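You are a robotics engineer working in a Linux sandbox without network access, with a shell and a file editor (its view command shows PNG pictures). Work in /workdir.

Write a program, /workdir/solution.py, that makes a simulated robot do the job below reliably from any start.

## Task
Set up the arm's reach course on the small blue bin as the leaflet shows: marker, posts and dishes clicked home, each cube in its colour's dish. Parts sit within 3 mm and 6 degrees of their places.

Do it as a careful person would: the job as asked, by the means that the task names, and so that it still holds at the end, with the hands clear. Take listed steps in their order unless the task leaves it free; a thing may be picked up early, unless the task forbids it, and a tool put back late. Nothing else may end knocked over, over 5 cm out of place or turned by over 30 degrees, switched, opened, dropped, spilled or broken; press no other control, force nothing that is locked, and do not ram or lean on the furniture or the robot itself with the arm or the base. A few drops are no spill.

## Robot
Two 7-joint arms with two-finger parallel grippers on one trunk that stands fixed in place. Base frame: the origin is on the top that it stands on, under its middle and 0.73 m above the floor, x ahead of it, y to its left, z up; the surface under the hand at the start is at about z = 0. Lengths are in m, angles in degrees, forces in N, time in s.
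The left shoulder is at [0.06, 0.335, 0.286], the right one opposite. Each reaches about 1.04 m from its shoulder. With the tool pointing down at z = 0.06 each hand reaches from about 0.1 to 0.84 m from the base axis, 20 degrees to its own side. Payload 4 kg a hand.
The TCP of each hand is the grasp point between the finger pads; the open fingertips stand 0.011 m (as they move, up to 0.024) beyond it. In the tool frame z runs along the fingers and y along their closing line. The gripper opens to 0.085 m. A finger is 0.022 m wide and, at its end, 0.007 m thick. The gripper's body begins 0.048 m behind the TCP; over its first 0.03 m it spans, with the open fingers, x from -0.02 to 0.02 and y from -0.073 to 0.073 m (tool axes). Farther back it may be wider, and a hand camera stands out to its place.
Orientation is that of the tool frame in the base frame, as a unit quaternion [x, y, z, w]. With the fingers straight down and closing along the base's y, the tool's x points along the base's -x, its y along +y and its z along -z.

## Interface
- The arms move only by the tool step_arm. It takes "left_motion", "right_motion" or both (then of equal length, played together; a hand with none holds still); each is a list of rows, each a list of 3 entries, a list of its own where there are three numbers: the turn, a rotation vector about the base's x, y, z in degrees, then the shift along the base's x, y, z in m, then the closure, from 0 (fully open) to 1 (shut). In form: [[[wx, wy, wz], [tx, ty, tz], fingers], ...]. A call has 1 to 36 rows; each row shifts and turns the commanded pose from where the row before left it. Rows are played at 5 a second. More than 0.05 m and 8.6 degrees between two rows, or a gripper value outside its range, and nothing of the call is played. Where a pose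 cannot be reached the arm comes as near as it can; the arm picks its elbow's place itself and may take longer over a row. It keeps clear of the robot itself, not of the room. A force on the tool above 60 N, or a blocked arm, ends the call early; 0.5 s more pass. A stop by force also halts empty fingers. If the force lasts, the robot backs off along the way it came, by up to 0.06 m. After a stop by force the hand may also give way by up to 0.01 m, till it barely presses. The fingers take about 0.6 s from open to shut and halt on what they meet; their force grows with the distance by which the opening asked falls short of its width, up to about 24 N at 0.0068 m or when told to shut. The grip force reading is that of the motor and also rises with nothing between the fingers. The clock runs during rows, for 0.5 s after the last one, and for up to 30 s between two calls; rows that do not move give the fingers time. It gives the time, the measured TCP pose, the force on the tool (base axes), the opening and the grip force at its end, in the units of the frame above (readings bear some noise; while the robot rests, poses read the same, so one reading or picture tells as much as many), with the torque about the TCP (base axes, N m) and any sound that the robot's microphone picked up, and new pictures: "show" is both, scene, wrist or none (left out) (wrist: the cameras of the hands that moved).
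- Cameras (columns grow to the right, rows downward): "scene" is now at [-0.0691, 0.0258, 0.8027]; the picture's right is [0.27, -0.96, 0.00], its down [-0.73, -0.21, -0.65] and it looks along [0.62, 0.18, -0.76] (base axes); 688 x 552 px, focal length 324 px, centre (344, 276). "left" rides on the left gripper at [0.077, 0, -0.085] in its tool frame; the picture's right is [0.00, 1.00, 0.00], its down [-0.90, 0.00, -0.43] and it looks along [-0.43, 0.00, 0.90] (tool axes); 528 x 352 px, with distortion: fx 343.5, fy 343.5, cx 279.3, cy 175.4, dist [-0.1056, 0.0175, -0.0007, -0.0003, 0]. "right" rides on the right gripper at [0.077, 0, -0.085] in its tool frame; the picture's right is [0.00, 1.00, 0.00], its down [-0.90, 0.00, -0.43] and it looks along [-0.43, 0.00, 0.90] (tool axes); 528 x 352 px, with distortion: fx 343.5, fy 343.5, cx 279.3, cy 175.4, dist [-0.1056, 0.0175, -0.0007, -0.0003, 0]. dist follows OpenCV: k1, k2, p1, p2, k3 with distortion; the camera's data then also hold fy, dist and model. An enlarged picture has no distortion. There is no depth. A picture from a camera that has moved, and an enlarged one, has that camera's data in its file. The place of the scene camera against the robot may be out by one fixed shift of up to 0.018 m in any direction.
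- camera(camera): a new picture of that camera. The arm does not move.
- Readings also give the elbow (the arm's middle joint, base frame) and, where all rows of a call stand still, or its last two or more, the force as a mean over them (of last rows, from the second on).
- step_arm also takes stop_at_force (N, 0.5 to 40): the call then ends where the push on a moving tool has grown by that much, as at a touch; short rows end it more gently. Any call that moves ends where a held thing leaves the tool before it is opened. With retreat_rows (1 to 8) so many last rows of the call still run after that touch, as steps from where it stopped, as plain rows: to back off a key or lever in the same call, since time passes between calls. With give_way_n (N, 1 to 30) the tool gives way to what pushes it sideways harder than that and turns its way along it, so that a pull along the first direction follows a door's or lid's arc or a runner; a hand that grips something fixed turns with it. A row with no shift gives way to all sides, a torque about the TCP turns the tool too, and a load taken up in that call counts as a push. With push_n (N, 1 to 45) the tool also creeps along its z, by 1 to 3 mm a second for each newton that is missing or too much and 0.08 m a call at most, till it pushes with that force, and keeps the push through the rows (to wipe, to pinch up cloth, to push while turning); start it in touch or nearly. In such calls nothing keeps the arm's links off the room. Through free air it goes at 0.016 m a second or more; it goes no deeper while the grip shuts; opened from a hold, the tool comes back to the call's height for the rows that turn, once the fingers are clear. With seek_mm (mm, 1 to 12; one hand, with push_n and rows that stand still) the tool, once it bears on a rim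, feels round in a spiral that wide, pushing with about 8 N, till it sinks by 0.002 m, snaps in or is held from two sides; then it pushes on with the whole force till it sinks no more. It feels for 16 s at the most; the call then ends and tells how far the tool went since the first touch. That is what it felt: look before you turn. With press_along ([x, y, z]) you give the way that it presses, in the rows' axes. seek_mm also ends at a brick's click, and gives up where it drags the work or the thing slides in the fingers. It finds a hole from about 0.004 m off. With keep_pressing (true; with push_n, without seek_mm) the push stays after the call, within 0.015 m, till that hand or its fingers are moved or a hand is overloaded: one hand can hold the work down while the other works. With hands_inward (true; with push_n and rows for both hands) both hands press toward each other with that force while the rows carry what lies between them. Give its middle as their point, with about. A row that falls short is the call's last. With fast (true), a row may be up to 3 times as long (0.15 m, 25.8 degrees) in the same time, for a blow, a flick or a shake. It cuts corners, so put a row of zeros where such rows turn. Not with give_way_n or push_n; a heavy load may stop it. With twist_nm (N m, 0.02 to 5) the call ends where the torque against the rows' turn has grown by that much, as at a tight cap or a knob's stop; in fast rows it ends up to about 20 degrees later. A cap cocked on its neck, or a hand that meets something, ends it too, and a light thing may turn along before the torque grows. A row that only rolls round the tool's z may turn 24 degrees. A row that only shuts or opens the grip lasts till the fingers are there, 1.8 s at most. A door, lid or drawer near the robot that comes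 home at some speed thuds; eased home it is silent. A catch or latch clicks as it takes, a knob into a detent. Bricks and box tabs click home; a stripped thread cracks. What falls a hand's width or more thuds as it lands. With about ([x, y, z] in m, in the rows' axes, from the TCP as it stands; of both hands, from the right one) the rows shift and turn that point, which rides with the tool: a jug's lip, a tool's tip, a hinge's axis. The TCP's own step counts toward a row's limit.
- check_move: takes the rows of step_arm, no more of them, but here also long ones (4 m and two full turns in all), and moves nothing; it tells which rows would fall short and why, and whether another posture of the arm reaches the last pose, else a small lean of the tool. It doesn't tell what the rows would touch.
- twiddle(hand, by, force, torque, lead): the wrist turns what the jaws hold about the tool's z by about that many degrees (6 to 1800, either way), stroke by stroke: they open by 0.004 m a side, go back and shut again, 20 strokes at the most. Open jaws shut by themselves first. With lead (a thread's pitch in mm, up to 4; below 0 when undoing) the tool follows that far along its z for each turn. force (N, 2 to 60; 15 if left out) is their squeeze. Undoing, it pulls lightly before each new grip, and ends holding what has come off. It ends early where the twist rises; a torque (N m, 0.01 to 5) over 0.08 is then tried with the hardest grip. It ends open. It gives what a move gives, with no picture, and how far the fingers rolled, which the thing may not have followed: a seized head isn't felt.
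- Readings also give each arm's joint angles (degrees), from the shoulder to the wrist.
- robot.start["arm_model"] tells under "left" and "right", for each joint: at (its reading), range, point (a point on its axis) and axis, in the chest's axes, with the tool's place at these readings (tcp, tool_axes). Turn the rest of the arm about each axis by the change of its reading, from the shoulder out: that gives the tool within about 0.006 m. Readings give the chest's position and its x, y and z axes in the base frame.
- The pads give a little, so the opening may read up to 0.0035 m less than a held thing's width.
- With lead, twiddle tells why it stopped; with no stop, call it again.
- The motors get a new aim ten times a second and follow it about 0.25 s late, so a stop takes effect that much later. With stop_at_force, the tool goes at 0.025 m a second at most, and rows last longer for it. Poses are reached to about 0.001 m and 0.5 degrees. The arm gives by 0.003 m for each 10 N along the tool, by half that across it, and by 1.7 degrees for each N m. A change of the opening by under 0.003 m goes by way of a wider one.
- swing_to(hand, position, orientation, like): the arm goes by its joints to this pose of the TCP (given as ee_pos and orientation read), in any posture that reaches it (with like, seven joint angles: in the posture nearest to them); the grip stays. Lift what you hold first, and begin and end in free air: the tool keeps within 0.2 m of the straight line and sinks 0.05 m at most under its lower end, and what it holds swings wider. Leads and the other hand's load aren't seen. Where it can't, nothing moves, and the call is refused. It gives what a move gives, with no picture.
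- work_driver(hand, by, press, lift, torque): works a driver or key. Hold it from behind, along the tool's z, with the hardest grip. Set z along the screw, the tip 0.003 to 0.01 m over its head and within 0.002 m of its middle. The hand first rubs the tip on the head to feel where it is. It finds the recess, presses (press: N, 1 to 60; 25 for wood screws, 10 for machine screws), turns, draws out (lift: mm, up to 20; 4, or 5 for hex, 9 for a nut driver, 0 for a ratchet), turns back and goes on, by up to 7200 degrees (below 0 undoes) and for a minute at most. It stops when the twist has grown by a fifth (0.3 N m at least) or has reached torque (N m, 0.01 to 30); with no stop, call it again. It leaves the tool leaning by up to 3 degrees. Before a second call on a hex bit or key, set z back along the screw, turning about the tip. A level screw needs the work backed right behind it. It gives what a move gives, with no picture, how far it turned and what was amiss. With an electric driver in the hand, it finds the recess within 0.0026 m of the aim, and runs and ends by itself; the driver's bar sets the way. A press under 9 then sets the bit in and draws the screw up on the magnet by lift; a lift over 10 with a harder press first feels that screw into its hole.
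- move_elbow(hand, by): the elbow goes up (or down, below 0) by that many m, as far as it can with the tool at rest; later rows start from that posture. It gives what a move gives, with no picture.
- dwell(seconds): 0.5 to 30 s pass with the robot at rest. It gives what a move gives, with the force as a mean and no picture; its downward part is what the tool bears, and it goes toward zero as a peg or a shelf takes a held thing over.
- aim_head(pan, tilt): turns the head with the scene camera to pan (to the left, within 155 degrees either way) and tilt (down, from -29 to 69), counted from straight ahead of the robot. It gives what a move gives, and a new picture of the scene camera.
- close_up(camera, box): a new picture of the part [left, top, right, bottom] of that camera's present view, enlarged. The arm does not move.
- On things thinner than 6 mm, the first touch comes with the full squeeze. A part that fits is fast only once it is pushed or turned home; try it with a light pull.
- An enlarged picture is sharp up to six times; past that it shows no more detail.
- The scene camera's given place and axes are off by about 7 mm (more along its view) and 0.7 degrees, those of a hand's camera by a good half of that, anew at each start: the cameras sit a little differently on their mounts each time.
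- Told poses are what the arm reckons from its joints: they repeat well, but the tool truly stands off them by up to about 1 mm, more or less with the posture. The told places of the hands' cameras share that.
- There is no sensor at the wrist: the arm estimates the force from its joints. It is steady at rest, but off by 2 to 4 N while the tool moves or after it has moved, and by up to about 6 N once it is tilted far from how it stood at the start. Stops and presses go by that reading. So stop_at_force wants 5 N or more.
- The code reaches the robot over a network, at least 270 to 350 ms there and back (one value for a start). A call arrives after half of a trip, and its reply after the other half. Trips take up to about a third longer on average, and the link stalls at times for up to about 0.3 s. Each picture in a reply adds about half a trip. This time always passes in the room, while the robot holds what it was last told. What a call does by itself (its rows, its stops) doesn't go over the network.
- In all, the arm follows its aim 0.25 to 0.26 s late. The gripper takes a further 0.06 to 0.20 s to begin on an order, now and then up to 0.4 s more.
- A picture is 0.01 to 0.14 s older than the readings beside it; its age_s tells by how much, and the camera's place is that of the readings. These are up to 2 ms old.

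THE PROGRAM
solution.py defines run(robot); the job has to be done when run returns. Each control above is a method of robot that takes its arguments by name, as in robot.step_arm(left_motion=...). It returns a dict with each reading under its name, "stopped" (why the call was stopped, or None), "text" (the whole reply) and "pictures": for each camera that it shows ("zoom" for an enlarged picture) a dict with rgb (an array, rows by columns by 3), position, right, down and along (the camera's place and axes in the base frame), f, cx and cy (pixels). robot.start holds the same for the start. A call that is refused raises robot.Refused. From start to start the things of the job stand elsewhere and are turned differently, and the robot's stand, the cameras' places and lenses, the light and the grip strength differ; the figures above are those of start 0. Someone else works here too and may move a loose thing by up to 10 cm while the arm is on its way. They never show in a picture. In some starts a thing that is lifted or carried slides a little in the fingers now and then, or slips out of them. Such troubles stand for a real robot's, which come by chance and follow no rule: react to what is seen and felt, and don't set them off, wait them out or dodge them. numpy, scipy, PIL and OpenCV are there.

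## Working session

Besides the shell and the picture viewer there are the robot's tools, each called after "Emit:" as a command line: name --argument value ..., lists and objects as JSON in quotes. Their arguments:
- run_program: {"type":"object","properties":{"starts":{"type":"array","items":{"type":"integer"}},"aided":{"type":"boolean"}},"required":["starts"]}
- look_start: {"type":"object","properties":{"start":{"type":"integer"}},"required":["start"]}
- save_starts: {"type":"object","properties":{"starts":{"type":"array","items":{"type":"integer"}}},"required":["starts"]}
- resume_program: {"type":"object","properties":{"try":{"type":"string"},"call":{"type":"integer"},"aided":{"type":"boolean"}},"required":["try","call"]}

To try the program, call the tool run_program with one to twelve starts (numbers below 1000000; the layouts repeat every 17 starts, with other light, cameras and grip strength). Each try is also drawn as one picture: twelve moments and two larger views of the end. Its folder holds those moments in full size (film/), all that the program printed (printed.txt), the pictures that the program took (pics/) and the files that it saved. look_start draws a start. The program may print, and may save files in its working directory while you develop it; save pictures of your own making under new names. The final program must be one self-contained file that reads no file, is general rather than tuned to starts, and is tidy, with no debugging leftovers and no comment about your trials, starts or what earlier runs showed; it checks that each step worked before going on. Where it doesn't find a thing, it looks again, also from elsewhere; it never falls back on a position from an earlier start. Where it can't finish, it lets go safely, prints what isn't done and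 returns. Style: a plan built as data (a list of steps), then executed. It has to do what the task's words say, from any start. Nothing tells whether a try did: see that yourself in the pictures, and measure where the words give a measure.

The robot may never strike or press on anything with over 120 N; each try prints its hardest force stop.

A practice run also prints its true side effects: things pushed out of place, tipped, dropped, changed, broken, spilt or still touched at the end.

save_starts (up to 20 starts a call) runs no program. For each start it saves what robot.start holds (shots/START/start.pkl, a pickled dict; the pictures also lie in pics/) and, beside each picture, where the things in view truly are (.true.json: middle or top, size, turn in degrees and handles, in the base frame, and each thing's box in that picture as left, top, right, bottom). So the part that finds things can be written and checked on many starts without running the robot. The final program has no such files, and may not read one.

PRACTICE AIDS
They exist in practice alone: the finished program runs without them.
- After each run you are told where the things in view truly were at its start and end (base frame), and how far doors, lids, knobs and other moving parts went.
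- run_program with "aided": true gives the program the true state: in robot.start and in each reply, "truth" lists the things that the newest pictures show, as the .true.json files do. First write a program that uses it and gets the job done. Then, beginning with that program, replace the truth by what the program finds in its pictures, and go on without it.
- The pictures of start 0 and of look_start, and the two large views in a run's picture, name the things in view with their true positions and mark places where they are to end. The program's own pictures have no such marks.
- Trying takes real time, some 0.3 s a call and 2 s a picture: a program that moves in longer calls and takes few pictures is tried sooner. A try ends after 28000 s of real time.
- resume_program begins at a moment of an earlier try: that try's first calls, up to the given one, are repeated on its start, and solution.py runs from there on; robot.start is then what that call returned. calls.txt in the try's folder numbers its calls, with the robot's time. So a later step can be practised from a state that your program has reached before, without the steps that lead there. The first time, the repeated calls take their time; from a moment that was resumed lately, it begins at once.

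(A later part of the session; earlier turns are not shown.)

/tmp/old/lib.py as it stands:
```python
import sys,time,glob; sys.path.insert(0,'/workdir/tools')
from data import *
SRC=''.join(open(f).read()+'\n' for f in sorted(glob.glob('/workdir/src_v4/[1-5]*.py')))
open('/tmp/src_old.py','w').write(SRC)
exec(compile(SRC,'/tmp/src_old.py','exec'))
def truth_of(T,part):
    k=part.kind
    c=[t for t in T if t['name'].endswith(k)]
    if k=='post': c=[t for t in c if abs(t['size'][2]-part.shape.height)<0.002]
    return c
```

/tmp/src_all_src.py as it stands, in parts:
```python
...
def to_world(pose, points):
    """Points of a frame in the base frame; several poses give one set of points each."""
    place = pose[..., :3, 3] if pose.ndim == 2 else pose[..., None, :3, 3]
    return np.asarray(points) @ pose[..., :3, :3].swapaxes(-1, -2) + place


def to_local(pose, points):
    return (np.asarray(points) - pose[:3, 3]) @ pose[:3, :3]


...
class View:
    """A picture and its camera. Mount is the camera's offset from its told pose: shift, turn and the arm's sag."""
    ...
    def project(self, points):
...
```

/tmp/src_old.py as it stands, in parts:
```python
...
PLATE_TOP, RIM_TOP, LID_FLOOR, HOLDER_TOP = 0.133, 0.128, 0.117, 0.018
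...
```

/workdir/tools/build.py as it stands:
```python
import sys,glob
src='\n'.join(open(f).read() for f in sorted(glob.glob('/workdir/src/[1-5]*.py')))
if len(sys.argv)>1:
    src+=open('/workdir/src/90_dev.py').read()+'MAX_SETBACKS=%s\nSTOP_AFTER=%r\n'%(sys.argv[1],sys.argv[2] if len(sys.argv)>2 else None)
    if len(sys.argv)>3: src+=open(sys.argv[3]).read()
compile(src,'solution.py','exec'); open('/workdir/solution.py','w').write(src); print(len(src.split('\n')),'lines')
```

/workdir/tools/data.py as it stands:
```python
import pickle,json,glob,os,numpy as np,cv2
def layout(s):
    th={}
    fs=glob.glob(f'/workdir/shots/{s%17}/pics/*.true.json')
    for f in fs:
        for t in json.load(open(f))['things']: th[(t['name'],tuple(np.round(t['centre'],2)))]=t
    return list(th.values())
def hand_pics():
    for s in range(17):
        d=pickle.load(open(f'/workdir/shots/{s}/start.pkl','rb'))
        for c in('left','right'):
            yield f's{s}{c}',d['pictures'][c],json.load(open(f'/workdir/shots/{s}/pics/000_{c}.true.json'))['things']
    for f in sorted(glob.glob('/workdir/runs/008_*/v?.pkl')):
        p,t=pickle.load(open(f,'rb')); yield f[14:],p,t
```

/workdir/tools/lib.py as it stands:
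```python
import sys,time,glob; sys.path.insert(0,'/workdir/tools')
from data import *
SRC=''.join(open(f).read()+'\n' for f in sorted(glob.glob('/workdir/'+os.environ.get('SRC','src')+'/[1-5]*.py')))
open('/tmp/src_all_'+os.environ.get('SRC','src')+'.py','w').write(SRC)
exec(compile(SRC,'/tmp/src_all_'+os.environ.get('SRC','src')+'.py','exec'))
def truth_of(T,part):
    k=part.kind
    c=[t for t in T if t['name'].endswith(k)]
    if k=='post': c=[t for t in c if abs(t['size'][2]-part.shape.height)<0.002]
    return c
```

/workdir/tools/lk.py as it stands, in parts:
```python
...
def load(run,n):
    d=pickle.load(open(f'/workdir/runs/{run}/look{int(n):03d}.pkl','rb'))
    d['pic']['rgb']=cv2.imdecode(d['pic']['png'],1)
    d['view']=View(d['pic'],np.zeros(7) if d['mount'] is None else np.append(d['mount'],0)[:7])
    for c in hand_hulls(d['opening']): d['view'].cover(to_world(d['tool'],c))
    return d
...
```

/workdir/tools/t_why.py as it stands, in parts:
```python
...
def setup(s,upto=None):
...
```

```bash
cd /workdir && head -c 28000 src/50_job.py
```

```text
# ---------------------------------------------------------------- the job

class Job:
    """Carries out the steps of the plan."""

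    def __init__(self, robot):
        self.world = World(build_kit())
        self.hands = Hands(robot, self.world)
        self.way_back = None
        self.inspected = False

    # Getting to know the table

    def find_bin(self):
        """Finds the plate with the head camera, parking the arms where they are in the way."""
        hands = self.hands
        aims = [None] + [(pan, tilt) for tilt in (50, 66) for pan in (15, 55, -25, -65)]
        for parked, tries in ((hands.arms[1], aims[:1]), (hands.arms[0], aims)):
            hands.select(parked)
            hands.park()
            for aim in tries:
                reply = hands.call("aim_head", pan=aim[0], tilt=aim[1]) if aim else hands.call("camera", camera="scene")
                self.world.plate = self.plate_in_scene(View(reply["pictures"]["scene"]))
                if self.world.plate is not None:
                    hands.select(hands.arms[0])
                    return
        raise Setback("the peg plate was not found")

    def plate_in_scene(self, view):
        blue = blur(np.float32(likeness(view.hsv, BLUE)), 0.08 * view.focal)
        for pixel in peaks(blue, 0.15 * view.focal, 0.08, 4):
            near = view.on_level(pixel, PLATE_TOP)
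            half = np.minimum(np.array([0.30, 0.24]) * view.scale(near), view.size / 2)
            middle = np.clip(pixel, half, view.size - half)
            if np.hypot(*near[:2]) < 1.2:
                box = [int(edge) for edge in (*middle - half, *middle + half)]
                zoom = self.hands.call("close_up", camera="scene", box=box)["pictures"]["zoom"]
                plate = find_plate(View(zoom, cast=view.cast), near)
                if plate is not None:
                    return plate
        return None

    def find_leaflet(self):
        """Finds the leaflet's stand, the one tall thing near the bin. Till then the hand stays above its height."""
        world = self.world
        self.use(min(self.hands.arms, key=lambda arm: np.linalg.norm(arm.shoulder - world.plate[:3, 3])), False)
        spread = np.array([[x, y, 0] for x in (-0.2, -0.1, 0, 0.1, 0.2) for y in (-0.08, 0, 0.08)])
        best_pose, best_score = None, 1.2
        for tried, bearing in enumerate(np.radians([0, 25, -25, 90, -90, 180])):
            if best_score > 2 or (best_pose is not None and tried >= 3):
                break
            frame = world.plate @ make_pose(turn("z", bearing)) @ make_pose(place=(0, 0.38, -0.02))
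            view = self.hands.look_at(frame[:3, 3], 0.48, to_world(frame, spread), facing=unit(UP - frame[:3, 1]))
            pose, score = (None, 0) if view is None else find_leaflet(view)
            if score > best_score:
                best_pose, best_score = pose, score
        world.leaflet, world.stay_high = best_pose, False

    def use(self, arm, calibrated=True):
        """Changes to an arm. Its camera is measured against the plate's holes before its first work."""
        if arm is not self.hands.arm:
            self.hands.park()
            self.hands.select(arm)
        if calibrated and not arm.calibrated:
            self.calibrate()

    def calibrate(self):
        sightings, tools = [], []
        for distance in (0.36, 0.27, 0.22, 0.30, 0.24, 0.28, 0.33):
            view = self.view_plate(distance, tools)
            tools.append(self.hands.tool)
            holes, pixels = match_holes(view, self.world.plate)
            if len(holes) >= 6:
                sightings.append((view, holes, pixels))
            if len(sightings) >= 4:
                plate, mount, misfit = adjust(sightings, self.world.plate, with_mount=True)
                if misfit < 0.6:
                    self.hands.arm.mount, self.hands.arm.calibrated = mount, True
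                    self.world.move_plate(plate)
                    return
                sightings.pop(0)
        raise Setback("the hand camera could not be measured against the plate")

    def view_plate(self, distance, earlier=()):
        """Takes a view of the whole plate and finds the plate in it anew."""
        plate = self.world.plate
        points = to_world(plate, np.concatenate([HOLES, STRIPE[4::12]]) + 0.003 * UP)
        view = self.hands.look_at(plate[:3, 3], distance, points, earlier=earlier)
        if view is None:
            raise Setback("the hand camera cannot be brought over the plate")
        found = find_plate(view, plate[:3, 3]) if distance > 0.3 else None
        if found is not None:
            self.world.move_plate(found)
        return view

    def check_plate(self, view):
        """Brings the plate's pose up to date from the holes in a view. The fewer they are, the less it may change."""
        holes, pixels = match_holes(view, self.world.plate)
        if len(holes) < 2:
            return False
        plate, _, misfit = adjust([(view, holes, pixels)], self.world.plate)
        change = np.linalg.norm(to_world(plate, holes) - to_world(self.world.plate, holes), axis=1).mean()
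        if misfit > 1 or change > 0.002 * len(holes):
            return False
        self.world.move_plate(plate)
        return True

    def find_parts(self):
        world = self.world
        self.use(self.hands.arm)
        self.search([world.holder, *world.parts.values()], world.plate[:3, 3], 0.38, 10)
        corners = [(x * 0.08, y * 0.14, 0) for x in (-1, 1) for y in (-1, 1)]
        world.table_spots += [*to_world(world.plate, corners), *(arm.shoulder for arm in self.hands.arms)]

    def search(self, wanted, centre, spread, views):
        """Looks around a centre, each time where most is still unseen, till the wanted parts are found."""
        world, hands, target = self.world, self.hands, wanted[0] if len(wanted) == 1 else None
        cells, fixtures = table_cells(world) + 0.012 * UP, world.fixtures()
        corners = cells[:, None] + 0.02 * np.array([[1, 0, 0], [-1, 0, 0], [0, 1, 0], [0, -1, 0]])
        covered, room = gap(fixtures, corners) < 0.005, gap(fixtures, cells)
        weights = np.exp(-(np.linalg.norm((cells - centre)[:, :2], axis=1) / spread) ** 2) * (room > 0.005)
        weights *= cells[:, 2] < LID_FLOOR if target is None else np.where(room < 0.03, 3, 1)
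        neighbours = ramp(cdist(cells, cells), 0.17, 0.08)
        for _ in range(3 * views):
            if views == 0 or all(part.sure for part in wanted):
                break
            best = (neighbours @ weights).argmax()
            near = np.linalg.norm(cells - cells[best], axis=1) < 0.3
            view = hands.look_at(cells[best], 0.38, cells[near], weights[near])
            weights *= 1 - 0.5 * neighbours[best]
            if view is not None:
                views -= 1
                self.notice(view, target)
                if target is not None and 0 < target.score < CERTAIN:
                    self.confirm(target)
                shown = view.shows(view.project(corners), 5) & ~hidden(fixtures, corners, view.eye)
                weights[(shown | covered).all(1) & (np.linalg.norm(cells - view.eye, axis=1) < 0.6)] *= 0.04

    def notice(self, view, target=None):
        """Brings the loose parts up to date with a view. Where two claim one spot, the newer or better fit has it."""
        world = self.world
        loose = [part for part in (world.holder, *world.parts.values()) if not part.home]
        fits = {part: self.track(view, part, 0.55 if part is target else 0.85) for part in loose}
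        for part in loose:
            known = min(part.score, max(fits[part] + 0.07, SURE)) if part is target else part.score
            if known < (0.9 if target is None else CERTAIN if part is target else SURE) and not part.seated:
                seen, propped = spot(view, world, part, world.fixtures(without=part))
                if seen.score > max(known + 0.03, FOUND):
                    part.pose, part.score, part.propped, fits[part] = seen.pose, seen.score, propped, seen.score
        placed = sorted((part for part in world.parts.values() if part.pose is not None),
                        key=lambda part: (part.seated, max(fits.get(part, 0), SURE), part.score))
        for worse, better in itertools.combinations(placed, 2):
            if worse.pose is not None and not worse.seated and (worse.overlaps(better) or better.overlaps(worse)):
                worse.forget()
        world.table_spots += [part.middle for part in placed if part.sure]

    def track(self, view, part, plain):
        """Measures a known part anew and tells how well it fits. It is gone if missing from a plain enough view.

        A seated part keeps the pose from its check, which has the better views.
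        """
        if part.score == 0 or np.linalg.norm(part.middle - view.eye) > 0.55:
            return 0.0
        obstacles = self.world.things(without=part)
        share = visible_share(view, part, part.pose, obstacles)
        if share < plain - 0.15:
            return 0.0
        seen = (seated_fit if part.seated else follow)(view, self.world, part, obstacles)
        if seen.score > FOLLOWED:
            part.pose = part.pose if part.seated else seen.pose
            part.score = max(part.score, seen.score * seen.alone, FOLLOWED)
        elif share > plain and part.sure:
            part.lose(part.pose, still_in_the_way=True)
        elif share > plain:
            part.forget()
        return seen.score * seen.alone

    def confirm(self, part):
        """Takes closer looks at a doubtful sighting. It holds if one of them agrees with it, or else is dropped."""
        pose, propped, middle, tools = part.pose, part.propped, part.middle, []
        for distance in (0.22, 0.28, 0.34):
            part.pose, part.propped, part.score = pose, propped, FOLLOWED
            view = self.hands.look_at(middle, distance, (middle + 0.005 * UP)[None], earlier=tools)
            if view is not None:
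                tools.append(self.hands.tool)
                self.notice(view, part)
                if part.score > CERTAIN or (part.score > FOUND and np.linalg.norm(part.middle - middle) < 0.015):
                    part.score = max(part.score, SURE)
                    return
        part.forget(pose if tools else None)

    def locate(self, part):
        """Makes sure of a part's pose. If that isn't known, it looks where the part was last, then farther around."""
        if 0 < part.score < SURE:
            self.confirm(part)
        if not part.sure and part.strayed:
            self.search([part], part.last_place, 0.15, 6)
        for arm in sorted(self.hands.arms, key=lambda arm: arm is not self.hands.arm):
            if not part.sure and part.vain_searches < 4:
                self.use(arm)
                self.search([part], self.world.plate[:3, 3], 0.45, 10)
        if not part.sure:
            part.vain_searches += 1
            part.ruled_out.clear()
            part.last_place = part.last_place if part.strayed else self.world.plate[:3, 3]
            raise Setback(f"the {part.name} was not found")

    # Putting a part in its place

    def install(self, part):
        """Puts a part in its place, if what carries it is there. One that ends well off the middle is set right."""
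        if part.home or not (part.base is None or part.base.home):
            return
        self.inspected = False
        part.attempts += 1
        for allowed in TOLERANCE * np.array([0.5, 0.6, 0.75, 1]):
            self.take(part)
            self.seat(part)
            if self.check(part, self.hands.look(), allowed):
                return
        raise Setback(f"the {part.name} is not home")

    def take(self, part):
        """Gets the part into a grip that fits its place, setting it down on the way where that is needed."""
        for _ in range(4):
            move = self.fetch(part)
            if move.place is None:
                return
            self.set_down(part, move)
        raise Setback(f"the {part.name} could not be taken so that it fits")

    def choose_move(self, part):
        """The best way to take the part. It has a place only where the part first has to be set down elsewhere."""
        move = self.onward_move(part, part.pose, part.propped) or self.clearing_move(part, square_picks)
        if move is None:
            move = self.clearing_move(part, rough_picks, end_picks)
            if move is None or move.cost > AWKWARD:
                move = self.shoving_move(part) or move
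        if move is not None:
            return move
        for other in self.world.parts.values():
            if other.score == 0:
                other.forget()
        if part.score > CERTAIN:
            part.lose(part.pose, still_in_the_way=True)
        else:
            part.forget(part.pose)
        raise Setback(f"the {part.name} cannot be reached")

    def onward_move(self, part, pose, propped=False):
        """The move that takes an upright part from a pose to its place, or sets another more upright; or None."""
        world, picks = self.world, self.picks(part, pose, square_picks)
        if tilt_of(pose) < 10 and not propped:
            move = direct_move(picks, world, part)
            return move and move._replace(place=None)
        moves = side_moves(picks, world, part, set_down_rotations(part, tilt_of(pose) - 25))
        return next((move for move in moves[:6] if can_carry(move, world, part)), None)

    def clearing_move(self, part, *finders):
        """A move that sets the part down elsewhere as it is, if possible where it can be taken onward; or None."""
        moves = side_moves(self.picks(part, part.pose, *finders), self.world, part, [part.pose[:3, :3]])
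        first = None
        for move in (move for move in moves[:24:2] if can_carry(move, self.world, part)):
            if self.onward_move(part, move.place @ move.grip):
                return move
            first = first or move
        return first

    def shoving_move(self, part):
        """A push that leaves the part where it can be gripped, or else in more room than it has now; or None."""
        things, around = self.world.things(without=part), turn("z", np.radians(np.arange(0, 360, 30))) @ (0.1, 0, 0.08)
        best, best_room = None, gap(things, part.middle + around).mean()
        for move in self.picks(part, part.pose, shoves):
            pose = move.place @ move.grip
            if self.picks(part, pose, square_picks):
                return move
            room = gap(things, to_world(pose, part.shape.middle) + around).mean()
            best, best_room = (move, room) if room > best_room + 0.001 else (best, best_room)
        return best

    def picks(self, part, pose, *finders):
        """The finders' ways to take a part with either arm; changing arms counts against a way."""
        hands, picks = self.hands, []
        for arm in hands.arms:
            extra = 0 if arm is hands.arm else 1.5 if arm.calibrated else 2.5
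            picks += [pick._replace(cost=pick.cost + extra)
                      for finder in finders for pick in finder(arm, self.world, part, hands.joints(arm), pose)]
        return sorted(picks, key=lambda pick: pick.cost)

    def fetch(self, part):
        """Grips the part, looking at it on the way since it may have been moved."""
        hands = self.hands
        for _ in range(5):
            self.locate(part)
            move = self.choose_move(part)
            self.use(move.arm)
            hands.set_opening(move.jaws.open)
            hands.travel(approach(move.pick)[-1])
            move = self.aim(part, move, 0.015)
            if move is None:
                continue
            part.failed_picks.append(move.pick)
            hands.reach(approach(move.pick)[2], touch=8)
            move = self.aim(part, move, 0.006)
            if move is None:
                part.failed_picks.pop()
                hands.glide(shifted(hands.tool, -BACK * hands.tool[:3, 2]))
                continue
            hands.reach(move.pick, touch=8)
            if move.jaws == SHUT:
                hands.glide(move.place, touch=8)
                part.lose(hands.tool @ move.grip, still_in_the_way=True)
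                hands.withdraw()
                continue
            self.grasp(part, move)
            part.failed_picks.clear()
            return move
        raise Setback(f"the {part.name} was not where it had been seen")

    def grasp(self, part, move):
        """Shuts the fingers. A grip that is to take the part to its place has to have its very width."""
        hands = self.hands
        hands.set_opening(0)
        if hands.opening < 0.004 or (move.place is None and not -0.005 < hands.opening - part.width < 0.004):
            part.lose(part.pose, still_in_the_way=True)
            raise Setback(f"the fingers missed the {part.name}")
        hands.held, hands.grip = part, np.linalg.inv(hands.tool) @ move.pick @ move.grip
        hands.grip[1, 3] = move.grip[1, 3] + np.median(hands.arm.grip_middles)
        self.way_back = move._replace(place=hands.tool, grip=hands.grip)
        if move.place is None and not part.seated:
            self.note_grip(part)

    def aim(self, part, move, limit):
        """Looks at the part and corrects the move; None if the part is off by more than limit or hemmed in.

        A move that only takes the part aside may do without a small correction for which there is no room.
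        """
        before, view = part.pose, self.hands.look()
        if part.strayed:
            self.check_plate(view)
        self.notice(view, part)
        if not part.sure:
            part.failed_picks.append(move.pick)
            return None
        change = part.pose @ np.linalg.inv(before)
        shift = np.linalg.norm((change @ move.pick - move.pick)[:3, 3])
        if shift > limit or np.trace(change[:3, :3]) < 2.9:
            return None
        loose = move.place is not None and shift < 0.004
        for pick, leeway in [(change @ move.pick, 0.002)] + [(move.pick, 0.003)] * int(loose):
            if can_serve(move._replace(pick=pick), self.world, part, leeway):
                return move._replace(pick=pick)
        return None

    def note_grip(self, part):
        """Measures where the part sits in the fingers before it is lifted, and makes sure of its colour."""
        hands = self.hands
        seen = held_fit(hands.look(), part, hands.tool @ hands.grip, (0.003, 0.001, 0, 0, 0, 0))
        if seen.tint < 0.3:
            hands.held = None
            part.forget(part.pose)
            raise Setback(f"what the fingers took is not the {part.name}")
        if seen.score > 0.5:
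            hands.grip = np.linalg.inv(hands.tool) @ seen.pose
            hands.arm.grip_middles.append(hands.grip[1, 3])
            hands.grip[1, 3] = np.median(hands.arm.grip_middles)

    def slide(self, part):
        """How far the part has slid down in the fingers since they took it."""
        hands = self.hands
        pose = hands.tool @ hands.grip
        seen = held_fit(hands.look(), part, pose, (0, 0.001, 0.004, 0, 10 * (part.kind == "dish"), 0))
        if tilt_of(np.linalg.inv(pose) @ seen.pose) > 8 or seen.score < 0.2:
            raise Setback(f"the {part.name} has turned in the fingers")
        return np.clip((pose - seen.pose)[2, 3], 0, 0.01) * (seen.score > FOUND)

    def set_down(self, part, move):
        """Carries the held part to the move's place on the table and leaves it there."""
        hands = self.hands
        hands.withdraw()
        hands.travel(approach(move.place)[-1])
        if not hands.glide(approach(move.place)[2], shifted(move.place, 0.008 * UP), touch=6):
            hands.push(move.place, FEEL)
        self.release(part, move.place @ move.grip)

    def release(self, part, pose):
        hands = self.hands
        part.pose, part.score, part.propped, hands.held = pose, FOLLOWED, False, None
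        part.last_place = part.middle
        hands.set_opening(max(part.width, hands.opening) + LET_GO)
        hands.withdraw()

    def seat(self, part):
        """Takes the held part to its place, puts it in, moves it to the middle of its play and lets go."""
        hands = self.hands
        if not part.seated:
            hands.withdraw()
            self.put_in(part, self.line_up(part))
        place = self.tool_for(part, self.world.goal(part), hands.tool)
        if np.hypot(*(place - hands.tool)[:2, 3]) > 0.001 or np.abs(place - hands.tool)[:3, :3].max() > 0.03:
            hands.glide(shifted(place, (hands.tool - place)[2, 3] * UP), touch=8, pace=0.002)
            hands.push(hands.tool, FEEL if part.kind == "cube" else CLICK)
        self.release(part, hands.tool @ hands.grip)

    def tool_for(self, part, pose, like):
        """The tool pose nearest to like that has the held part at a pose."""
        tools = spun(part, pose) @ np.linalg.inv(self.hands.grip)
        best = tools[np.einsum("nij,ij->n", tools[:, :3, :3], like[:3, :3]).argmax()]
        if isinstance(part.shape, Round):
            spin = yaw_of(like[:3, :3] @ best[:3, :3].T)
            best = pose @ make_pose(turn("z", spin)) @ np.linalg.inv(pose) @ best
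        return best

    def line_up(self, part):
        """Brings the held part just over its place. Gives the tool's pose for the part at home.

        Where too few of the plate's holes show on the way in, the plate is checked from higher up first.
        """
        hands, world, checked = self.hands, self.world, False
        for _ in range(3):
            moves = place_options(hands.present_move(), world, part, spun(part, world.landing(part)))
            if not moves:
                break
            hands.travel(approach(moves[0].place)[-1])
            view = hands.look()
            if not self.check_plate(view) and not checked:
                checked = self.check_plate(self.view_plate(0.36))
                continue
            if part.base is not None:
                self.measure(part.base, view, Obstacle(part.shape, hands.tool @ hands.grip, 0, False), least=0.8)
            place = self.realign(part, moves[0].place)
            if place is None:
                continue
            hands.reach(approach(place)[2], shifted(place, (part.entry + 0.010) * UP), touch=8)
            self.check_plate(hands.look())
            place = self.realign(part, place)
            if place is not None:
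                return place
            hands.withdraw()
        raise Setback(f"the {part.name} cannot be lined up with its place")

    def realign(self, part, place):
        """Corrects the place by what is now known of the course; None if it is out of reach from here."""
        hands, world = self.hands, self.world
        if hands.opening < part.width - 0.004:
            raise Setback(f"the {part.name} has slid to its thin end")
        corrected = self.tool_for(part, world.landing(part), place)
        move = hands.present_move()._replace(pick=corrected, jaws=jaws_for(part.width))
        near = np.hypot(*(corrected - place)[:2, 3]) < 0.02
        return corrected if near and can_serve(move, world, part, 0.0015) else None

    def put_in(self, part, place):
        """Lowers the part into its seat and clicks it home. While it meets the rim, it is lifted and tried anew."""
        hands = self.hands
        sideways = np.array([np.cross(place[:3, 1], UP), place[:3, 1]]) * (1, 1, 0)
        rim, entered = part.entry, part.entry - 0.003
        for tried, nudge in enumerate(NUDGES):
            aim = shifted(place, nudge @ sideways)
            over = shifted(aim, (rim + 0.004) * UP)
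            hands.glide(shifted(hands.tool, max((over - hands.tool)[2, 3], 0) * UP), over, touch=12)
            hands.push(aim, FEEL if not part.pegged else PROBE if tried else CLICK)
            height = (hands.tool - aim)[2, 3]
            rim = max(rim, height)
            if not part.seated and (height < entered or height - self.slide(part) < entered):
                self.press_home(part, aim)
            if part.seated:
                hands.grip = np.linalg.inv(shifted(aim, (hands.tool - aim)[2, 3] * UP)) @ place @ hands.grip
                return
            place = self.aim_anew(part, place)
        raise Setback(f"the {part.name} does not go into its seat")

    def aim_anew(self, part, place):
        """Corrects the place while the part rests on the rim. The bin may have moved, and a dish in the fingers."""
        hands, view = self.hands, self.hands.look()
        self.check_plate(view)
        landing, pose = self.world.landing(part), hands.tool @ hands.grip
        if part.kind == "dish":
            resting = shifted(pose, ((landing - pose)[2, 3] + part.entry) * UP)
            seen = held_fit(view, part, resting, (0.004, 0.001, 0, 0, 3, 0))
            if seen.score > SURE:
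                hands.grip = np.linalg.inv(hands.tool) @ shifted(pose, (seen.pose - pose)[:3, 3] * (1, 1, 0))
        return self.tool_for(part, landing, place)

    def press_home(self, part, place):
        """Presses a part that has entered its seat till it is heard to click. A cube just lies there.

        A post that had strayed and goes all the way down without a click is taken to be upside down.
        """
        hands = self.hands
        part.seated = part.kind == "cube"
        for force in (CLICK, STIFF):
            if not part.seated:
                hands.push(place, force)
        if part.seated or not part.pegged or (hands.tool - place)[2, 3] > 0.004:
            return
        if hands.tool[2, 3] - finger_reach(part.width) < PLATE_TOP + 0.003:
            self.grip_higher(part)
            hands.push(place, STIFF)
        if not part.seated:
            if part.kind == "post" and part.strayed:
                hands.grip = part.flipped(hands.grip)
            raise Setback(f"the {part.name} does not click")

    def grip_higher(self, part):
        """Takes a new grip on a part that stands in its hole, since the fingertips have met the plate."""
        hands = self.hands
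        hands.set_opening(part.width + LET_GO)
        hands.glide(shifted(hands.tool, 0.006 * UP))
        hands.set_opening(0)

    def measure(self, part, view, *covers, least=FOUND):
        """Measures a part at its place; tells whether the view shows it there."""
        obstacles = self.world.things(without=part) + list(covers)
        if visible_share(view, part, self.world.landing(part), obstacles) < 0.4:
            return False
        seen = seated_fit(view, self.world, part, obstacles)
        if seen.score < least:
            return False
        part.pose, part.score = seen.pose, max(seen.score, SURE)
        return True

    def sits(self, part, view, allowed=TOLERANCE):
        """Whether the part is within the allowed shift of its place; None if the view doesn't show it seated."""
        if part.seated and self.measure(part, view, least=SURE if part.kind == "cube" else FOUND):
            return bool((np.array(self.world.offset(part)) < (allowed, TURN_TOLERANCE)).all())
        return None

    def check(self, part, view=None, allowed=TOLERANCE):
        """Looks whether the part sits in its place: in the view given, and if need be from other sides."""
        hands, tools, verdicts = self.hands, [], []
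        while True not in verdicts and len(tools) < (2 if False in verdicts else 3):
            if view is None:
                middle = to_world(self.world.goal(part), part.shape.middle)
                view = hands.look_at(middle, 0.22, (middle + 0.02 * UP)[None], earlier=tools)
            tools.append(hands.tool)
            if view is not None:
                self.check_plate(view)
                verdicts.append(self.sits(part, view, allowed))
            view = None
        part.home = True in verdicts
        if part.home:
            return True
        if False not in verdicts:
            part.lose(part.pose, still_in_the_way=True)
        elif part.kind == "cube" and tilt_of(part.pose) > TURN_TOLERANCE / 2
```

```bash
cd /workdir && tail -c +28001 src/50_job.py; echo ------; cat src/90_dev.py
```

```text
:
            part.seated = False
        return False

    def recover(self):
        """After a setback: sets down what is held, opens the fingers, gets clear and looks if the bin has moved."""
        hands, part = self.hands, self.hands.held
        if part is not None and part.seated:
            self.release(part, hands.tool @ hands.grip)
        elif part is not None:
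            hands.withdraw()
            part.pose = hands.tool @ hands.grip
            rotations = [*set_down_rotations(part), part.pose[:3, :3]]
            self.set_down(part, (side_moves([hands.present_move()], self.world, part, rotations) + [self.way_back])[0])
        elif hands.tool[2, 3] < 0.25:
            hands.set_opening(hands.opening + LET_GO)
            hands.withdraw()
        if hands.arm.calibrated:
            self.check_plate(self.view_plate(0.36))

    # Finishing

    def inspect(self):
        """Looks over the course if it has changed. A part not seen in place gets a closer look, as does its base."""
        world = self.world
        placed = [part for part in world.parts.values() if part.home]
        if self.inspected:
            return
        view = self.view_plate(0.31)
        self.check_plate(view)
        for part in placed:
            if not any(other.base is part for other in placed) and not self.sits(part, view):
                while part is not None and not self.check(part) and not part.seated:
                    part = part.base
        self.inspected = True

    def park(self):
        self.hands.park()


Step = namedtuple("Step", "title action arguments tries essential")


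def build_plan(parts):
    """The leaflet's steps in their order. Within a step, a part that failed is tried again after the others."""
    def placing(kind, tries):
        return [Step(f"put in the {part.name}", Job.install, (part,), tries, False)
                for part in parts.values() if part.kind == kind]

    kinds = ("marker", "post", "dish", "cube")
    building = [step for kind in kinds for step in placing(kind, 4) + placing(kind, 3)]
    mending = [Step("inspect the course", Job.inspect, (), 2, False),
               *(step for kind in kinds for step in placing(kind, 3))]
    return [Step("find the bin", Job.find_bin, (), 2, True),
            Step("find the leaflet's stand", Job.find_leaflet, (), 2, True),
            Step("find the parts", Job.find_parts, (), 2, True),
            *building, *mending, *mending,
            Step("take the hand away", Job.park, (), 2, False)]


def execute(job, step):
    """Carries out a step, recovering after each setback. Tells whether it worked."""
    for _ in range(step.tries):
        try:
            step.action(job, *step.arguments)
            return True
        except Exception as trouble:
            print(f"{step.title}: {trouble}")
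        try:
            job.recover()
        except Exception as trouble:
            print(f"getting clear: {trouble}")
    return False


def run(robot):
    job = Job(robot)
    for step in build_plan(job.world.parts):
        if not execute(job, step) and step.essential:
            break
    missing = [part.name for part in job.world.parts.values() if not part.home]
    print("Not done: " + ", ".join(missing) if missing else "The course is set up.")
------


# ================================================================ DEV HOOKS
import pickle as _pk, time as _time, copy as _copy, traceback as _tb
_LOG = open("log.txt", "w", buffering=1)
_J = {}
def _log(*a):
    print("%6.1f" % _J["job"].hands.state["t"] if "job" in _J else "", *a, file=_LOG)
def _mm(v): return np.round(np.asarray(v) * 1000, 1).tolist()
def _truth(part, pose):
    if pose is None: return "nopose"
    T = _J["job"].hands.state.get("truth") or []
    c = [t for t in T if t["name"].endswith(part.kind)]
    m = to_world(pose, [0, 0, part.shape.height / 2])
    if not c: return "at%s tilt%.1f" % (np.round(m, 3).tolist(), tilt_of(pose))
    t = min(c, key=lambda t: np.linalg.norm(m - t["centre"]))
    y = " dyaw%.0f" % ((np.degrees(yaw_of(pose)) - t["yaw"] + 45) % 90 - 45) if part.kind == "cube" else ""
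    return "at%s err%s tilt%.1f/%s%s" % (np.round(m, 3).tolist(), _mm(m - t["centre"]), tilt_of(pose), t["tilt"], y)
def _wrap(cls, name):
    def deco(f):
        old = getattr(cls, name)
        setattr(cls, name, lambda self, *a, **k: f(old, self, *a, **k))
    return deco
@_wrap(Job, "__init__")
def _(old, self, robot):
    old(self, robot); _J["job"] = self; _J["n"] = 0; _J["calls"] = 0
@_wrap(Hands, "call")
def _(old, self, control, **k):
    _J["calls"] += 1
    try:
        r = old(self, control, **k)
    except self.robot.Refused as e:
        _log("   REFUSED", control, str(e)[:200]); raise
    if "pictures" in r and r["pictures"]: _J["pic"] = r["pictures"]
    s = self.arm.side
    if (r.get("stopped") and k.get("stop_at_force") not in (FEEL, CLICK, STIFF)) or r.get("heard") not in (None, "snap"):
        went = [l.split(":")[1].strip() for l in r["text"].split("\n") if "went since" in l]
        _log("   #%d" % _J["calls"], control, {a: b for a, b in k.items() if a in ("push_n", "stop_at_force")}, str(r.get("stopped"))[:90], "heard", r.get("heard"), went, "F", r.get(s + "_force"), "w", r.get(s + "_grip_width"))
    elif "short" in r.get("text", ""):
        _log("   #%d" % _J["calls"], control, [l for l in r["text"].split("\n") if "short" in l])
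    return r
@_wrap(Hands, "swing")
def _(old, self, pose, joints):
    old(self, pose, joints)
    d = np.degrees(np.abs(self.joints() - joints).max())
    if d > 12: _log("   swing posture differs", np.degrees(joints).round(), np.degrees(self.joints()).round())
@_wrap(Hands, "look")
def _(old, self):
    v = old(self); _J["n"] += 1
    p = dict(_J["pic"][self.arm.side]); p["png"] = cv2.imencode(".png", p.pop("rgb"))[1]
    w = self.world
    _pk.dump(dict(pic=p, truth=self.state.get("truth"), mount=self.arm.mount, tool=self.tool, opening=self.opening, held=self.held and self.held.name, grip=self.grip,
                  plate=w.plate, leaflet=w.leaflet, seated=[q.name for q in w.parts.values() if q.seated], propped=[q.name for q in w.parts.values() if q.propped], strayed={q.name: q.last_place for q in w.parts.values()}, parts={q.name: (q.pose, q.score, q.home) for q in (w.holder, *w.parts.values())}, call=_J["calls"], side=self.arm.side), open("look%03d.pkl" % _J["n"], "wb"))
    _log("  look%03d #%d" % (_J["n"], _J["calls"]))
    return v
@_wrap(Hands, "set_opening")
def _(old, self, o):
    old(self, o)
    if o == 0: _log("   closed", self.opening, self.state[self.arm.side + "_grasp_force"], self.state[self.arm.side + "_force"])
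@_wrap(Job, "calibrate")
def _(old, self):
    old(self); m = self.hands.arm.mount
    _log("calibrated", self.hands.arm.side, _mm(m[:3]), np.degrees(m[3:6]).round(2), "sag", _mm(m[6]), "plate", self.world.plate[:3, 3].round(4), np.degrees(yaw_of(self.world.plate)).round(2))
@_wrap(Job, "find_leaflet")
def _(old, self):
    old(self); L = self.world.leaflet
    _log("leaflet", None if L is None else (L[:2, 3].round(3), np.degrees(yaw_of(L)).round()))
@_wrap(Job, "find_parts")
def _(old, self):
    old(self)
    _log("parts", [(p.name, round(float(p.score), 2), None if p.pose is None else p.middle.round(2).tolist() + [round(float(tilt_of(p.pose)))]) for p in (self.world.holder, *self.world.parts.values())])
@_wrap(Job, "choose_move")
def _(old, self, part):
    m = old(self, part)
    _log(" move", part.name, m.arm.side, "lean%.0f cost%.1f spare%d" % (np.degrees(np.arctan2(m.grip[0, 2], -m.grip[2, 2])), m.cost, (m.jaws.open - part.width) * 1000), "SHOVE %s" % ((m.place - m.pick)[:3, 3] @ self.world.plate[:3, :3]).round(2) if m.jaws == SHUT else "" if m.place is None else "SIDE %s tilt %.0f->%.0f%s" % (m.place[:3, 3].round(2), tilt_of(part.pose), tilt_of(m.place @ m.grip), " propped" * part.propped), "cpu%.0f" % _time.process_time())
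    return m
@_wrap(Job, "confirm")
def _(old, self, part):
    _log("  confirm?", part.name, "s%.2f" % part.score, _truth(part, part.pose)); old(self, part)
    _log("  confirm:", part.name, "s%.2f" % part.score, _truth(part, part.pose))
@_wrap(Job, "aim")
def _(old, self, part, move, limit):
    before = part.middle; m = old(self, part, move, limit)
    _log("   aim", "ok" if m else "REPLAN", "s%.2f" % part.score, _truth(part, part.pose), "moved", None if part.pose is None else _mm(part.middle - before))
    return m
def _inhand(self, part):
    h = self.hands; T = [t for t in (h.state.get("truth") or []) if t["name"].endswith(part.kind)]
    if not T: return ""
    pose = h.tool @ h.grip; m = to_world(pose, [0, 0, part.shape.height / 2]); t = min(T, key=lambda t: np.linalg.norm(m - t["centre"]))
    return "true-est(part axes)%s tilt%.1f/%s" % (_mm((t["centre"] - m) @ pose[:3, :3]), tilt_of(pose), t["tilt"])
@_wrap(Job, "note_grip")
def _(old, self, part):
    g = self.hands.grip.copy(); _J["fits"] = []; old(self, part)
    _log("   noted", _J["fits"], _mm(to_local(g, self.hands.grip[:3, 3])), _inhand(self, part))
@_wrap(Job, "aim_anew")
def _(old, self, part, place):
    g = self.hands.grip.copy(); _J["fits"] = []; p = old(self, part, place)
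    _log("   ANEW", _J["fits"], _mm(to_local(g, self.hands.grip[:3, 3])), _mm((p - place)[:3, 3]), _inhand(self, part)); return p
@_wrap(Job, "grip_higher")
def _(old, self, part):
    _log("   REGRIP", _inhand(self, part)); old(self, part)
@_wrap(Job, "slide")
def _(old, self, part):
    _J["fits"] = []; s = old(self, part)
    _log("   slide", _J["fits"], "slid%.1f" % (1000 * s), _inhand(self, part))
    return s
@_wrap(Fitter, "fit")
def _(old, self, *a, **k):
    s = old(self, *a, **k); _J.setdefault("fits", []).append(round(float(s.score), 2)); return s
@_wrap(Job, "check_plate")
def _(old, self, view):
    b = self.world.plate; ok = old(self, view); p = self.world.plate
    _log("   plate", ok, len(match_holes(view, p)[0]), _mm(p[:3, 3] - b[:3, 3]), "%.2f" % np.degrees(yaw_of(p) - yaw_of(b)), "z%.4f" % p[2, 3])
    return ok
@_wrap(Hands, "push")
def _(old, self, target, force, **k):
    part = self.held; before = self.tool; old(self, target, force, **k)
    if part is not None and self.tool[2, 3] > 0.12:
        _log("   pushed", force, "SNAP" if part.seated else "-", "before", _mm((before - target)[:2, 3]), "vs landing", _mm((self.tool @ self.grip)[:3, 3] - self.world.landing(part)[:3, 3]), "" if self.state["stopped"] else "nostop")
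@_wrap(Job, "measure")
def _(old, self, part, view, *c, **k):
    _J["fits"] = []; ok = old(self, part, view, *c, **k)
    _log("   base" if c else "   sits", part.name, ok, _J["fits"], np.round(np.array(self.world.offset(part)) * [1000, 1], 1).tolist() if part.pose is not None else None, _truth(part, part.pose))
    return ok
@_wrap(Job, "recover")
def _(old, self):
    try: old(self)
    except Exception as e: _log("!! RECOVER", e if isinstance(e, Setback) else _tb.format_exc()); raise
@_wrap(Part, "lose")
def _(old, self, *a, **k):
    _log("   LOST", self.name, "score%.2f" % self.score); old(self, *a, **k)
_execute = execute
def execute(job, step):
    if step.arguments and step.arguments[0].home: return True
    if _J.get("stop"): return True
    _log("==", step.title, "#%d" % _J["calls"], "cpu%.0f" % _time.process_time())
    def action(job, *a):
        try: return step.action(job, *a)
        except (Setback, job.hands.robot.Refused) as e:
            _log("!! SETBACK", e); _J["setbacks"] = _J.get("setbacks", 0) + 1
            if _J["setbacks"] >= MAX_SETBACKS: _J["stop"] = True
            raise
        except Exception:
            _log("Error", _tb.format_exc()); _J["stop"] = True
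            raise
    try:
        ok = _execute(job, step._replace(action=action))
    except Exception:
        _log(_tb.format_exc()); raise
    if step.title == STOP_AFTER: _J["stop"] = True
    return ok
```

```bash
cd /workdir && cat tools/ed.py; ls shots | tr '\n' ' '; echo; grep -h " move " runs/02[13]_start*/log.txt runs/01[6-9]_start*/log.txt 2>/dev/null | grep SIDE | sed 's/.*cost\([0-9.]*\).*tilt \([0-9]*->[0-9]*\).*/\1 \2/' | sort -n | awk '{printf "%s(%s) ", $1, $2}'; echo; cat tools/t_why.py | head -60
```

```text
H,S,P,M,J,D=[f'/workdir/src/{n}.py' for n in('10_head','20_see','30_plan','40_move','50_job','90_dev')]
def sub(path, old, new):
    s=open(path).read()
    assert s.count(old)==1, (path, old, s.count(old))
    open(path,'w').write(s.replace(old,new))
def span(path, first, after, new):
    s=open(path).read()
    assert s.count(first)==1, (first, s.count(first))
    a=s.index(first); b=s.index(after,a+1) if after else len(s)
    open(path,'w').write(s[:a]+new+s[b:])
0 1 10 11 12 13 14 15 16 2 3 4 5 6 7 8 9 
0.9(14->0) 0.9(15->0) 1.0(14->0) 1.0(90->90) 1.1(9->0) 1.2(27->0) 1.5(79->0) 1.8(47->0) 2.0(47->0) 2.1(90->47) 2.1(90->90) 2.2(90->90) 2.2(90->90) 2.3(60->0) 2.3(90->0) 2.3(90->47) 2.4(90->0) 2.4(90->90) 2.5(90->0) 2.5(90->90) 2.5(90->90) 2.5(90->90) 2.5(90->90) 2.5(90->90) 2.5(90->90) 2.5(90->90) 2.5(90->90) 2.6(90->0) 2.6(90->0) 2.6(90->90) 2.6(90->90) 2.6(90->90) 2.6(90->90) 2.6(90->90) 2.7(90->0) 2.7(90->0) 2.7(90->0) 2.7(90->0) 2.7(90->0) 2.7(90->0) 2.7(90->90) 2.7(90->90) 2.7(90->90) 2.8(0->0) 2.8(13->0) 2.8(62->0) 2.8(90->0) 2.8(90->90) 2.8(90->90) 2.9(90->0) 2.9(90->0) 2.9(90->0) 2.9(90->90) 3.0(90->0) 3.0(90->0) 3.0(90->0) 3.0(90->0) 3.0(90->0) 3.0(90->0) 3.0(90->0) 3.0(90->0) 3.0(90->0) 3.0(90->90) 3.1(0->0) 3.1(90->0) 3.1(90->0) 3.1(90->0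) 3.1(90->0) 3.1(90->0) 3.1(90->0) 3.1(90->0) 3.1(90->90) 3.2(90->0) 3.2(90->0) 3.2(90->0) 3.3(47->47) 3.3(90->0) 3.4(90->0) 3.4(90->0) 3.5(90->0) 3.5(90->0) 3.5(90->0) 3.5(90->0) 3.5(90->90) 3.6(90->0) 3.6(90->0) 3.6(90->0) 3.6(90->0) 3.7(90->0) 3.7(90->0) 4.0(90->0) 4.0(90->90) 4.0(90->90) 4.0(90->90) 4.1(0->0) 4.1(90->0) 4.1(90->0) 4.1(90->90) 4.3(90->0) 4.3(90->90) 4.4(90->0) 4.4(90->0) 4.5(90->0) 4.5(90->90) 4.5(90->90) 4.6(100->100) 4.6(103->103) 4.6(90->90) 4.7(160->160) 4.7(90->0) 4.7(90->90) 4.7(90->90) 4.7(90->90) 4.8(90->90) 4.8(90->90) 4.8(90->90) 4.9(90->90) 5.0(73->0) 5.0(90->0) 5.1(90->0) 5.1(90->90) 5.2(90->90) 5.3(79->79) 5.3(90->0) 5.3(90->90) 5.3(90->90) 5.3(90->90) 5.4(141->141) 5.4(90->90) 5.4(90->90) 5.5(0->0) 5.5(27->27) 5.5(90->0) 5.6(0->0) 5.6(90->0) 5.6(90->90) 5.6(90->90) 5.6(90->90) 5.7(9->9) 5.8(89->0) 6.0(90->90) 6.3(90->0) 6.4(107->107) 6.4(90->90) 6.5(90->90) 6.7(90->90) 6.7(90->90) 6.7(90->90) 6.8(90->90) 6.8(90->90) 6.8(90->90) 6.8(90->90) 7.0(90->90) 7.0(90->90) 7.0(90->90) 7.1(90->90) 7.1(90->90) 7.2(75->47) 7.2(75->47) 7.2(90->90) 7.3(90->90) 7.6(90->90) 7.6(90->90) 7.9(90->90) 8.1(180->90) 8.1(90->90) 8.2(180->90) 8.3(90->90) 8.3(90->90) 8.4(90->90) 8.4(90->90) 8.6(90->90) 8.6(90->90) 8.9(90->90) 9.3(180->90) 9.3(90->90) 9.3(90->90) 9.3(90->90) 9.3(90->90) 9.4(180->90) 9.4(90->90) 9.4(90->90) 9.5(180->90) 9.5(90->90) 10.0(90->90) 10.0(90->90) 10.1(90->90) 10.1(90->90) 10.1(90->90) 10.2(117->117) 10.2(90->90) 10.5(90->90) 10.7(90->90) 10.7(90->90) 11.0(180->75) 11.2(90->90) 11.3(90->90) 11.4(90->90) 11.4(90->90) 11.5(90->90) 11.6(90->90) 12.8(90->90) 13.1(90->90) 13.2(180->75) 13.8(180->75) 13.8(90->90) 15.1(90->90) 16.1(90->90) 16.7(90->90) 16.7(90->90) 17.2(90->90) 20.9(90->90) 20.9(90->90) 
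import sys; sys.path.insert(0,'/workdir/tools')
from lib import *
class R: Refused=KeyError
def setup(s,upto=None):
    d=pickle.load(open(f'/workdir/shots/{s}/start.pkl','rb')); r=R(); r.start=d
    J=Job(r); W=J.world; H=J.hands; A=layout(s); W.stay_high=False
    g=lambda n:[t for t in A if n in t['name']]
    pl=g('peg plate')[0]; W.plate=level_pose(*pl['centre'][:2],PLATE_TOP,np.radians(pl['yaw']))
    if g('leaflet'): t=g('leaflet')[0]; W.leaflet=level_pose(*t['centre'][:2],0,np.radians(t['yaw']))@make_pose(place=(0,-0.0965,0))
    elif s==3: W.leaflet=level_pose(-0.11,0.10,0,np.radians(90))
    else: W.leaflet=W.plate@make_pose(place=(0,0.30,-PLATE_TOP))
    if g('holder'): t=g('holder')[0]; W.holder.pose=level_pose(*t['centre'][:2],0,np.radians(t['yaw']))
    pool={k:g('target '+k) for k in('dish','cube')}
    for p in W.parts.values():
        c=(pool[p.kind] and [pool[p.kind].pop()]) if p.kind in pool else truth_of(A,p)
        if not c: continue
        t=c[0]; Rm=turn('z',np.radians(t['yaw']))@turn('y',np.radians(t['tilt']))
        p.pose=make_pose(Rm,np.array(t['centre'])-Rm@[0,0,p.shape.height/2]); p.score=1; W.table_spots.append(p.middle)
    for a in H.arms: H.state={**H.state,a.side+'_joint angles':np.degrees(a.inverse(a.parking[None])[0][0])}
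    H.arm.calibrated=True; H.select(H.arm)
    for p in W.parts.values():
        if p.name==upto: break
        if upto: p.pose=W.goal(p); p.home=True
    return J,bool(g('leaflet'))
if __name__=='__main__':
  ims=[]
  for s,n in [(3,'yellow cube'),(3,'orange cube'),(8,'orange dish'),(10,'start marker'),(13,'green cube'),(14,'orange cube'),(16,'start marker'),(16,'pink cube'),(1,'start marker')]:
    J,k=setup(s,n); W=J.world; p=W.parts[n]
    x,y=np.meshgrid(np.arange(-.2,.2,.001),np.arange(.2,-.2,-.001)); im=np.zeros(x.shape+(3,),np.uint8)
    for z in np.arange(0.005,0.3,0.01):
        pts=np.stack([x+p.middle[0],y+p.middle[1],0*x+z],-1)[::2,::2]
        m=cv2.resize(np.uint8(gap(W.obstacles()[1:],pts)<0),None,fx=2,fy=2,interpolation=0)>0
        im[m[:len(im),:len(im)]]=(90+z*550,120,255-z*800)
    picks=J.picks(p,p.pose,SQUARE_STYLES)
    print(s,n,p.middle.round(3),'leaflet known',k,'picks',[(q.arm.side[0],round(np.degrees(np.arctan2(q.grip[0,2],-q.grip[2,2]))),round(q.cost,1)) for q in picks[:6]])
    cv2.putText(im,f'{s} {n}',(5,15),0,0.5,(255,255,255)); ims.append(im[:400,:400])
  ims.append(ims[0]*0)
  cv2.imwrite('view/a.png',np.vstack([np.hstack(ims[:5]),np.hstack(ims[5:10])]))
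```

```bash
cd /workdir && python3 tools/build.py >/dev/null && cat tools/lib.py | head -30 && cat > tools/t_wall.py <<'EOF'
import sys; sys.path.insert(0,'/workdir/tools')
from t_why import *
ims=[]
for s in (12,7,3,9):
    J,k=setup(s); W=J.world
    d=pickle.load(open(f'/workdir/shots/{s}/start.pkl','rb')); v=View(d['pictures']['scene'])
    im=np.ascontiguousarray(d['pictures']['scene']['rgb'][...,::-1])
    for y,c in ((0.6,(0,255,0)),(0.7,(0,0,255)),(0.8,(255,0,0))):
        pts=to_world(W.plate,[[x,y,-PLATE_TOP] for x in np.linspace(-0.3,1.0,30)])
        ok=to_local(v.camera,pts)[:,2]>0.1
        for p in v.project(pts[ok]): cv2.circle(im,tuple(np.int32(p).tolist()),2,c,-1)
    cv2.putText(im,str(s),(5,20),0,0.7,(0,0,0),2); ims.append(im)
cv2.imwrite('view/a.png',np.vstack([np.hstack(ims[:2]),np.hstack(ims[2:])]))
EOF
OMP_NUM_THREADS=1 python3 tools/t_wall.py
```

```text
import sys,time,glob; sys.path.insert(0,'/workdir/tools')
from data import *
SRC=''.join(open(f).read()+'\n' for f in sorted(glob.glob('/workdir/'+os.environ.get('SRC','src')+'/[1-5]*.py')))
open('/tmp/src_all_'+os.environ.get('SRC','src')+'.py','w').write(SRC)
exec(compile(SRC,'/tmp/src_all_'+os.environ.get('SRC','src')+'.py','exec'))
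def truth_of(T,part):
    k=part.kind
    c=[t for t in T if t['name'].endswith(k)]
    if k=='post': c=[t for t in c if abs(t['size'][2]-part.shape.height)<0.002]
    return c
```

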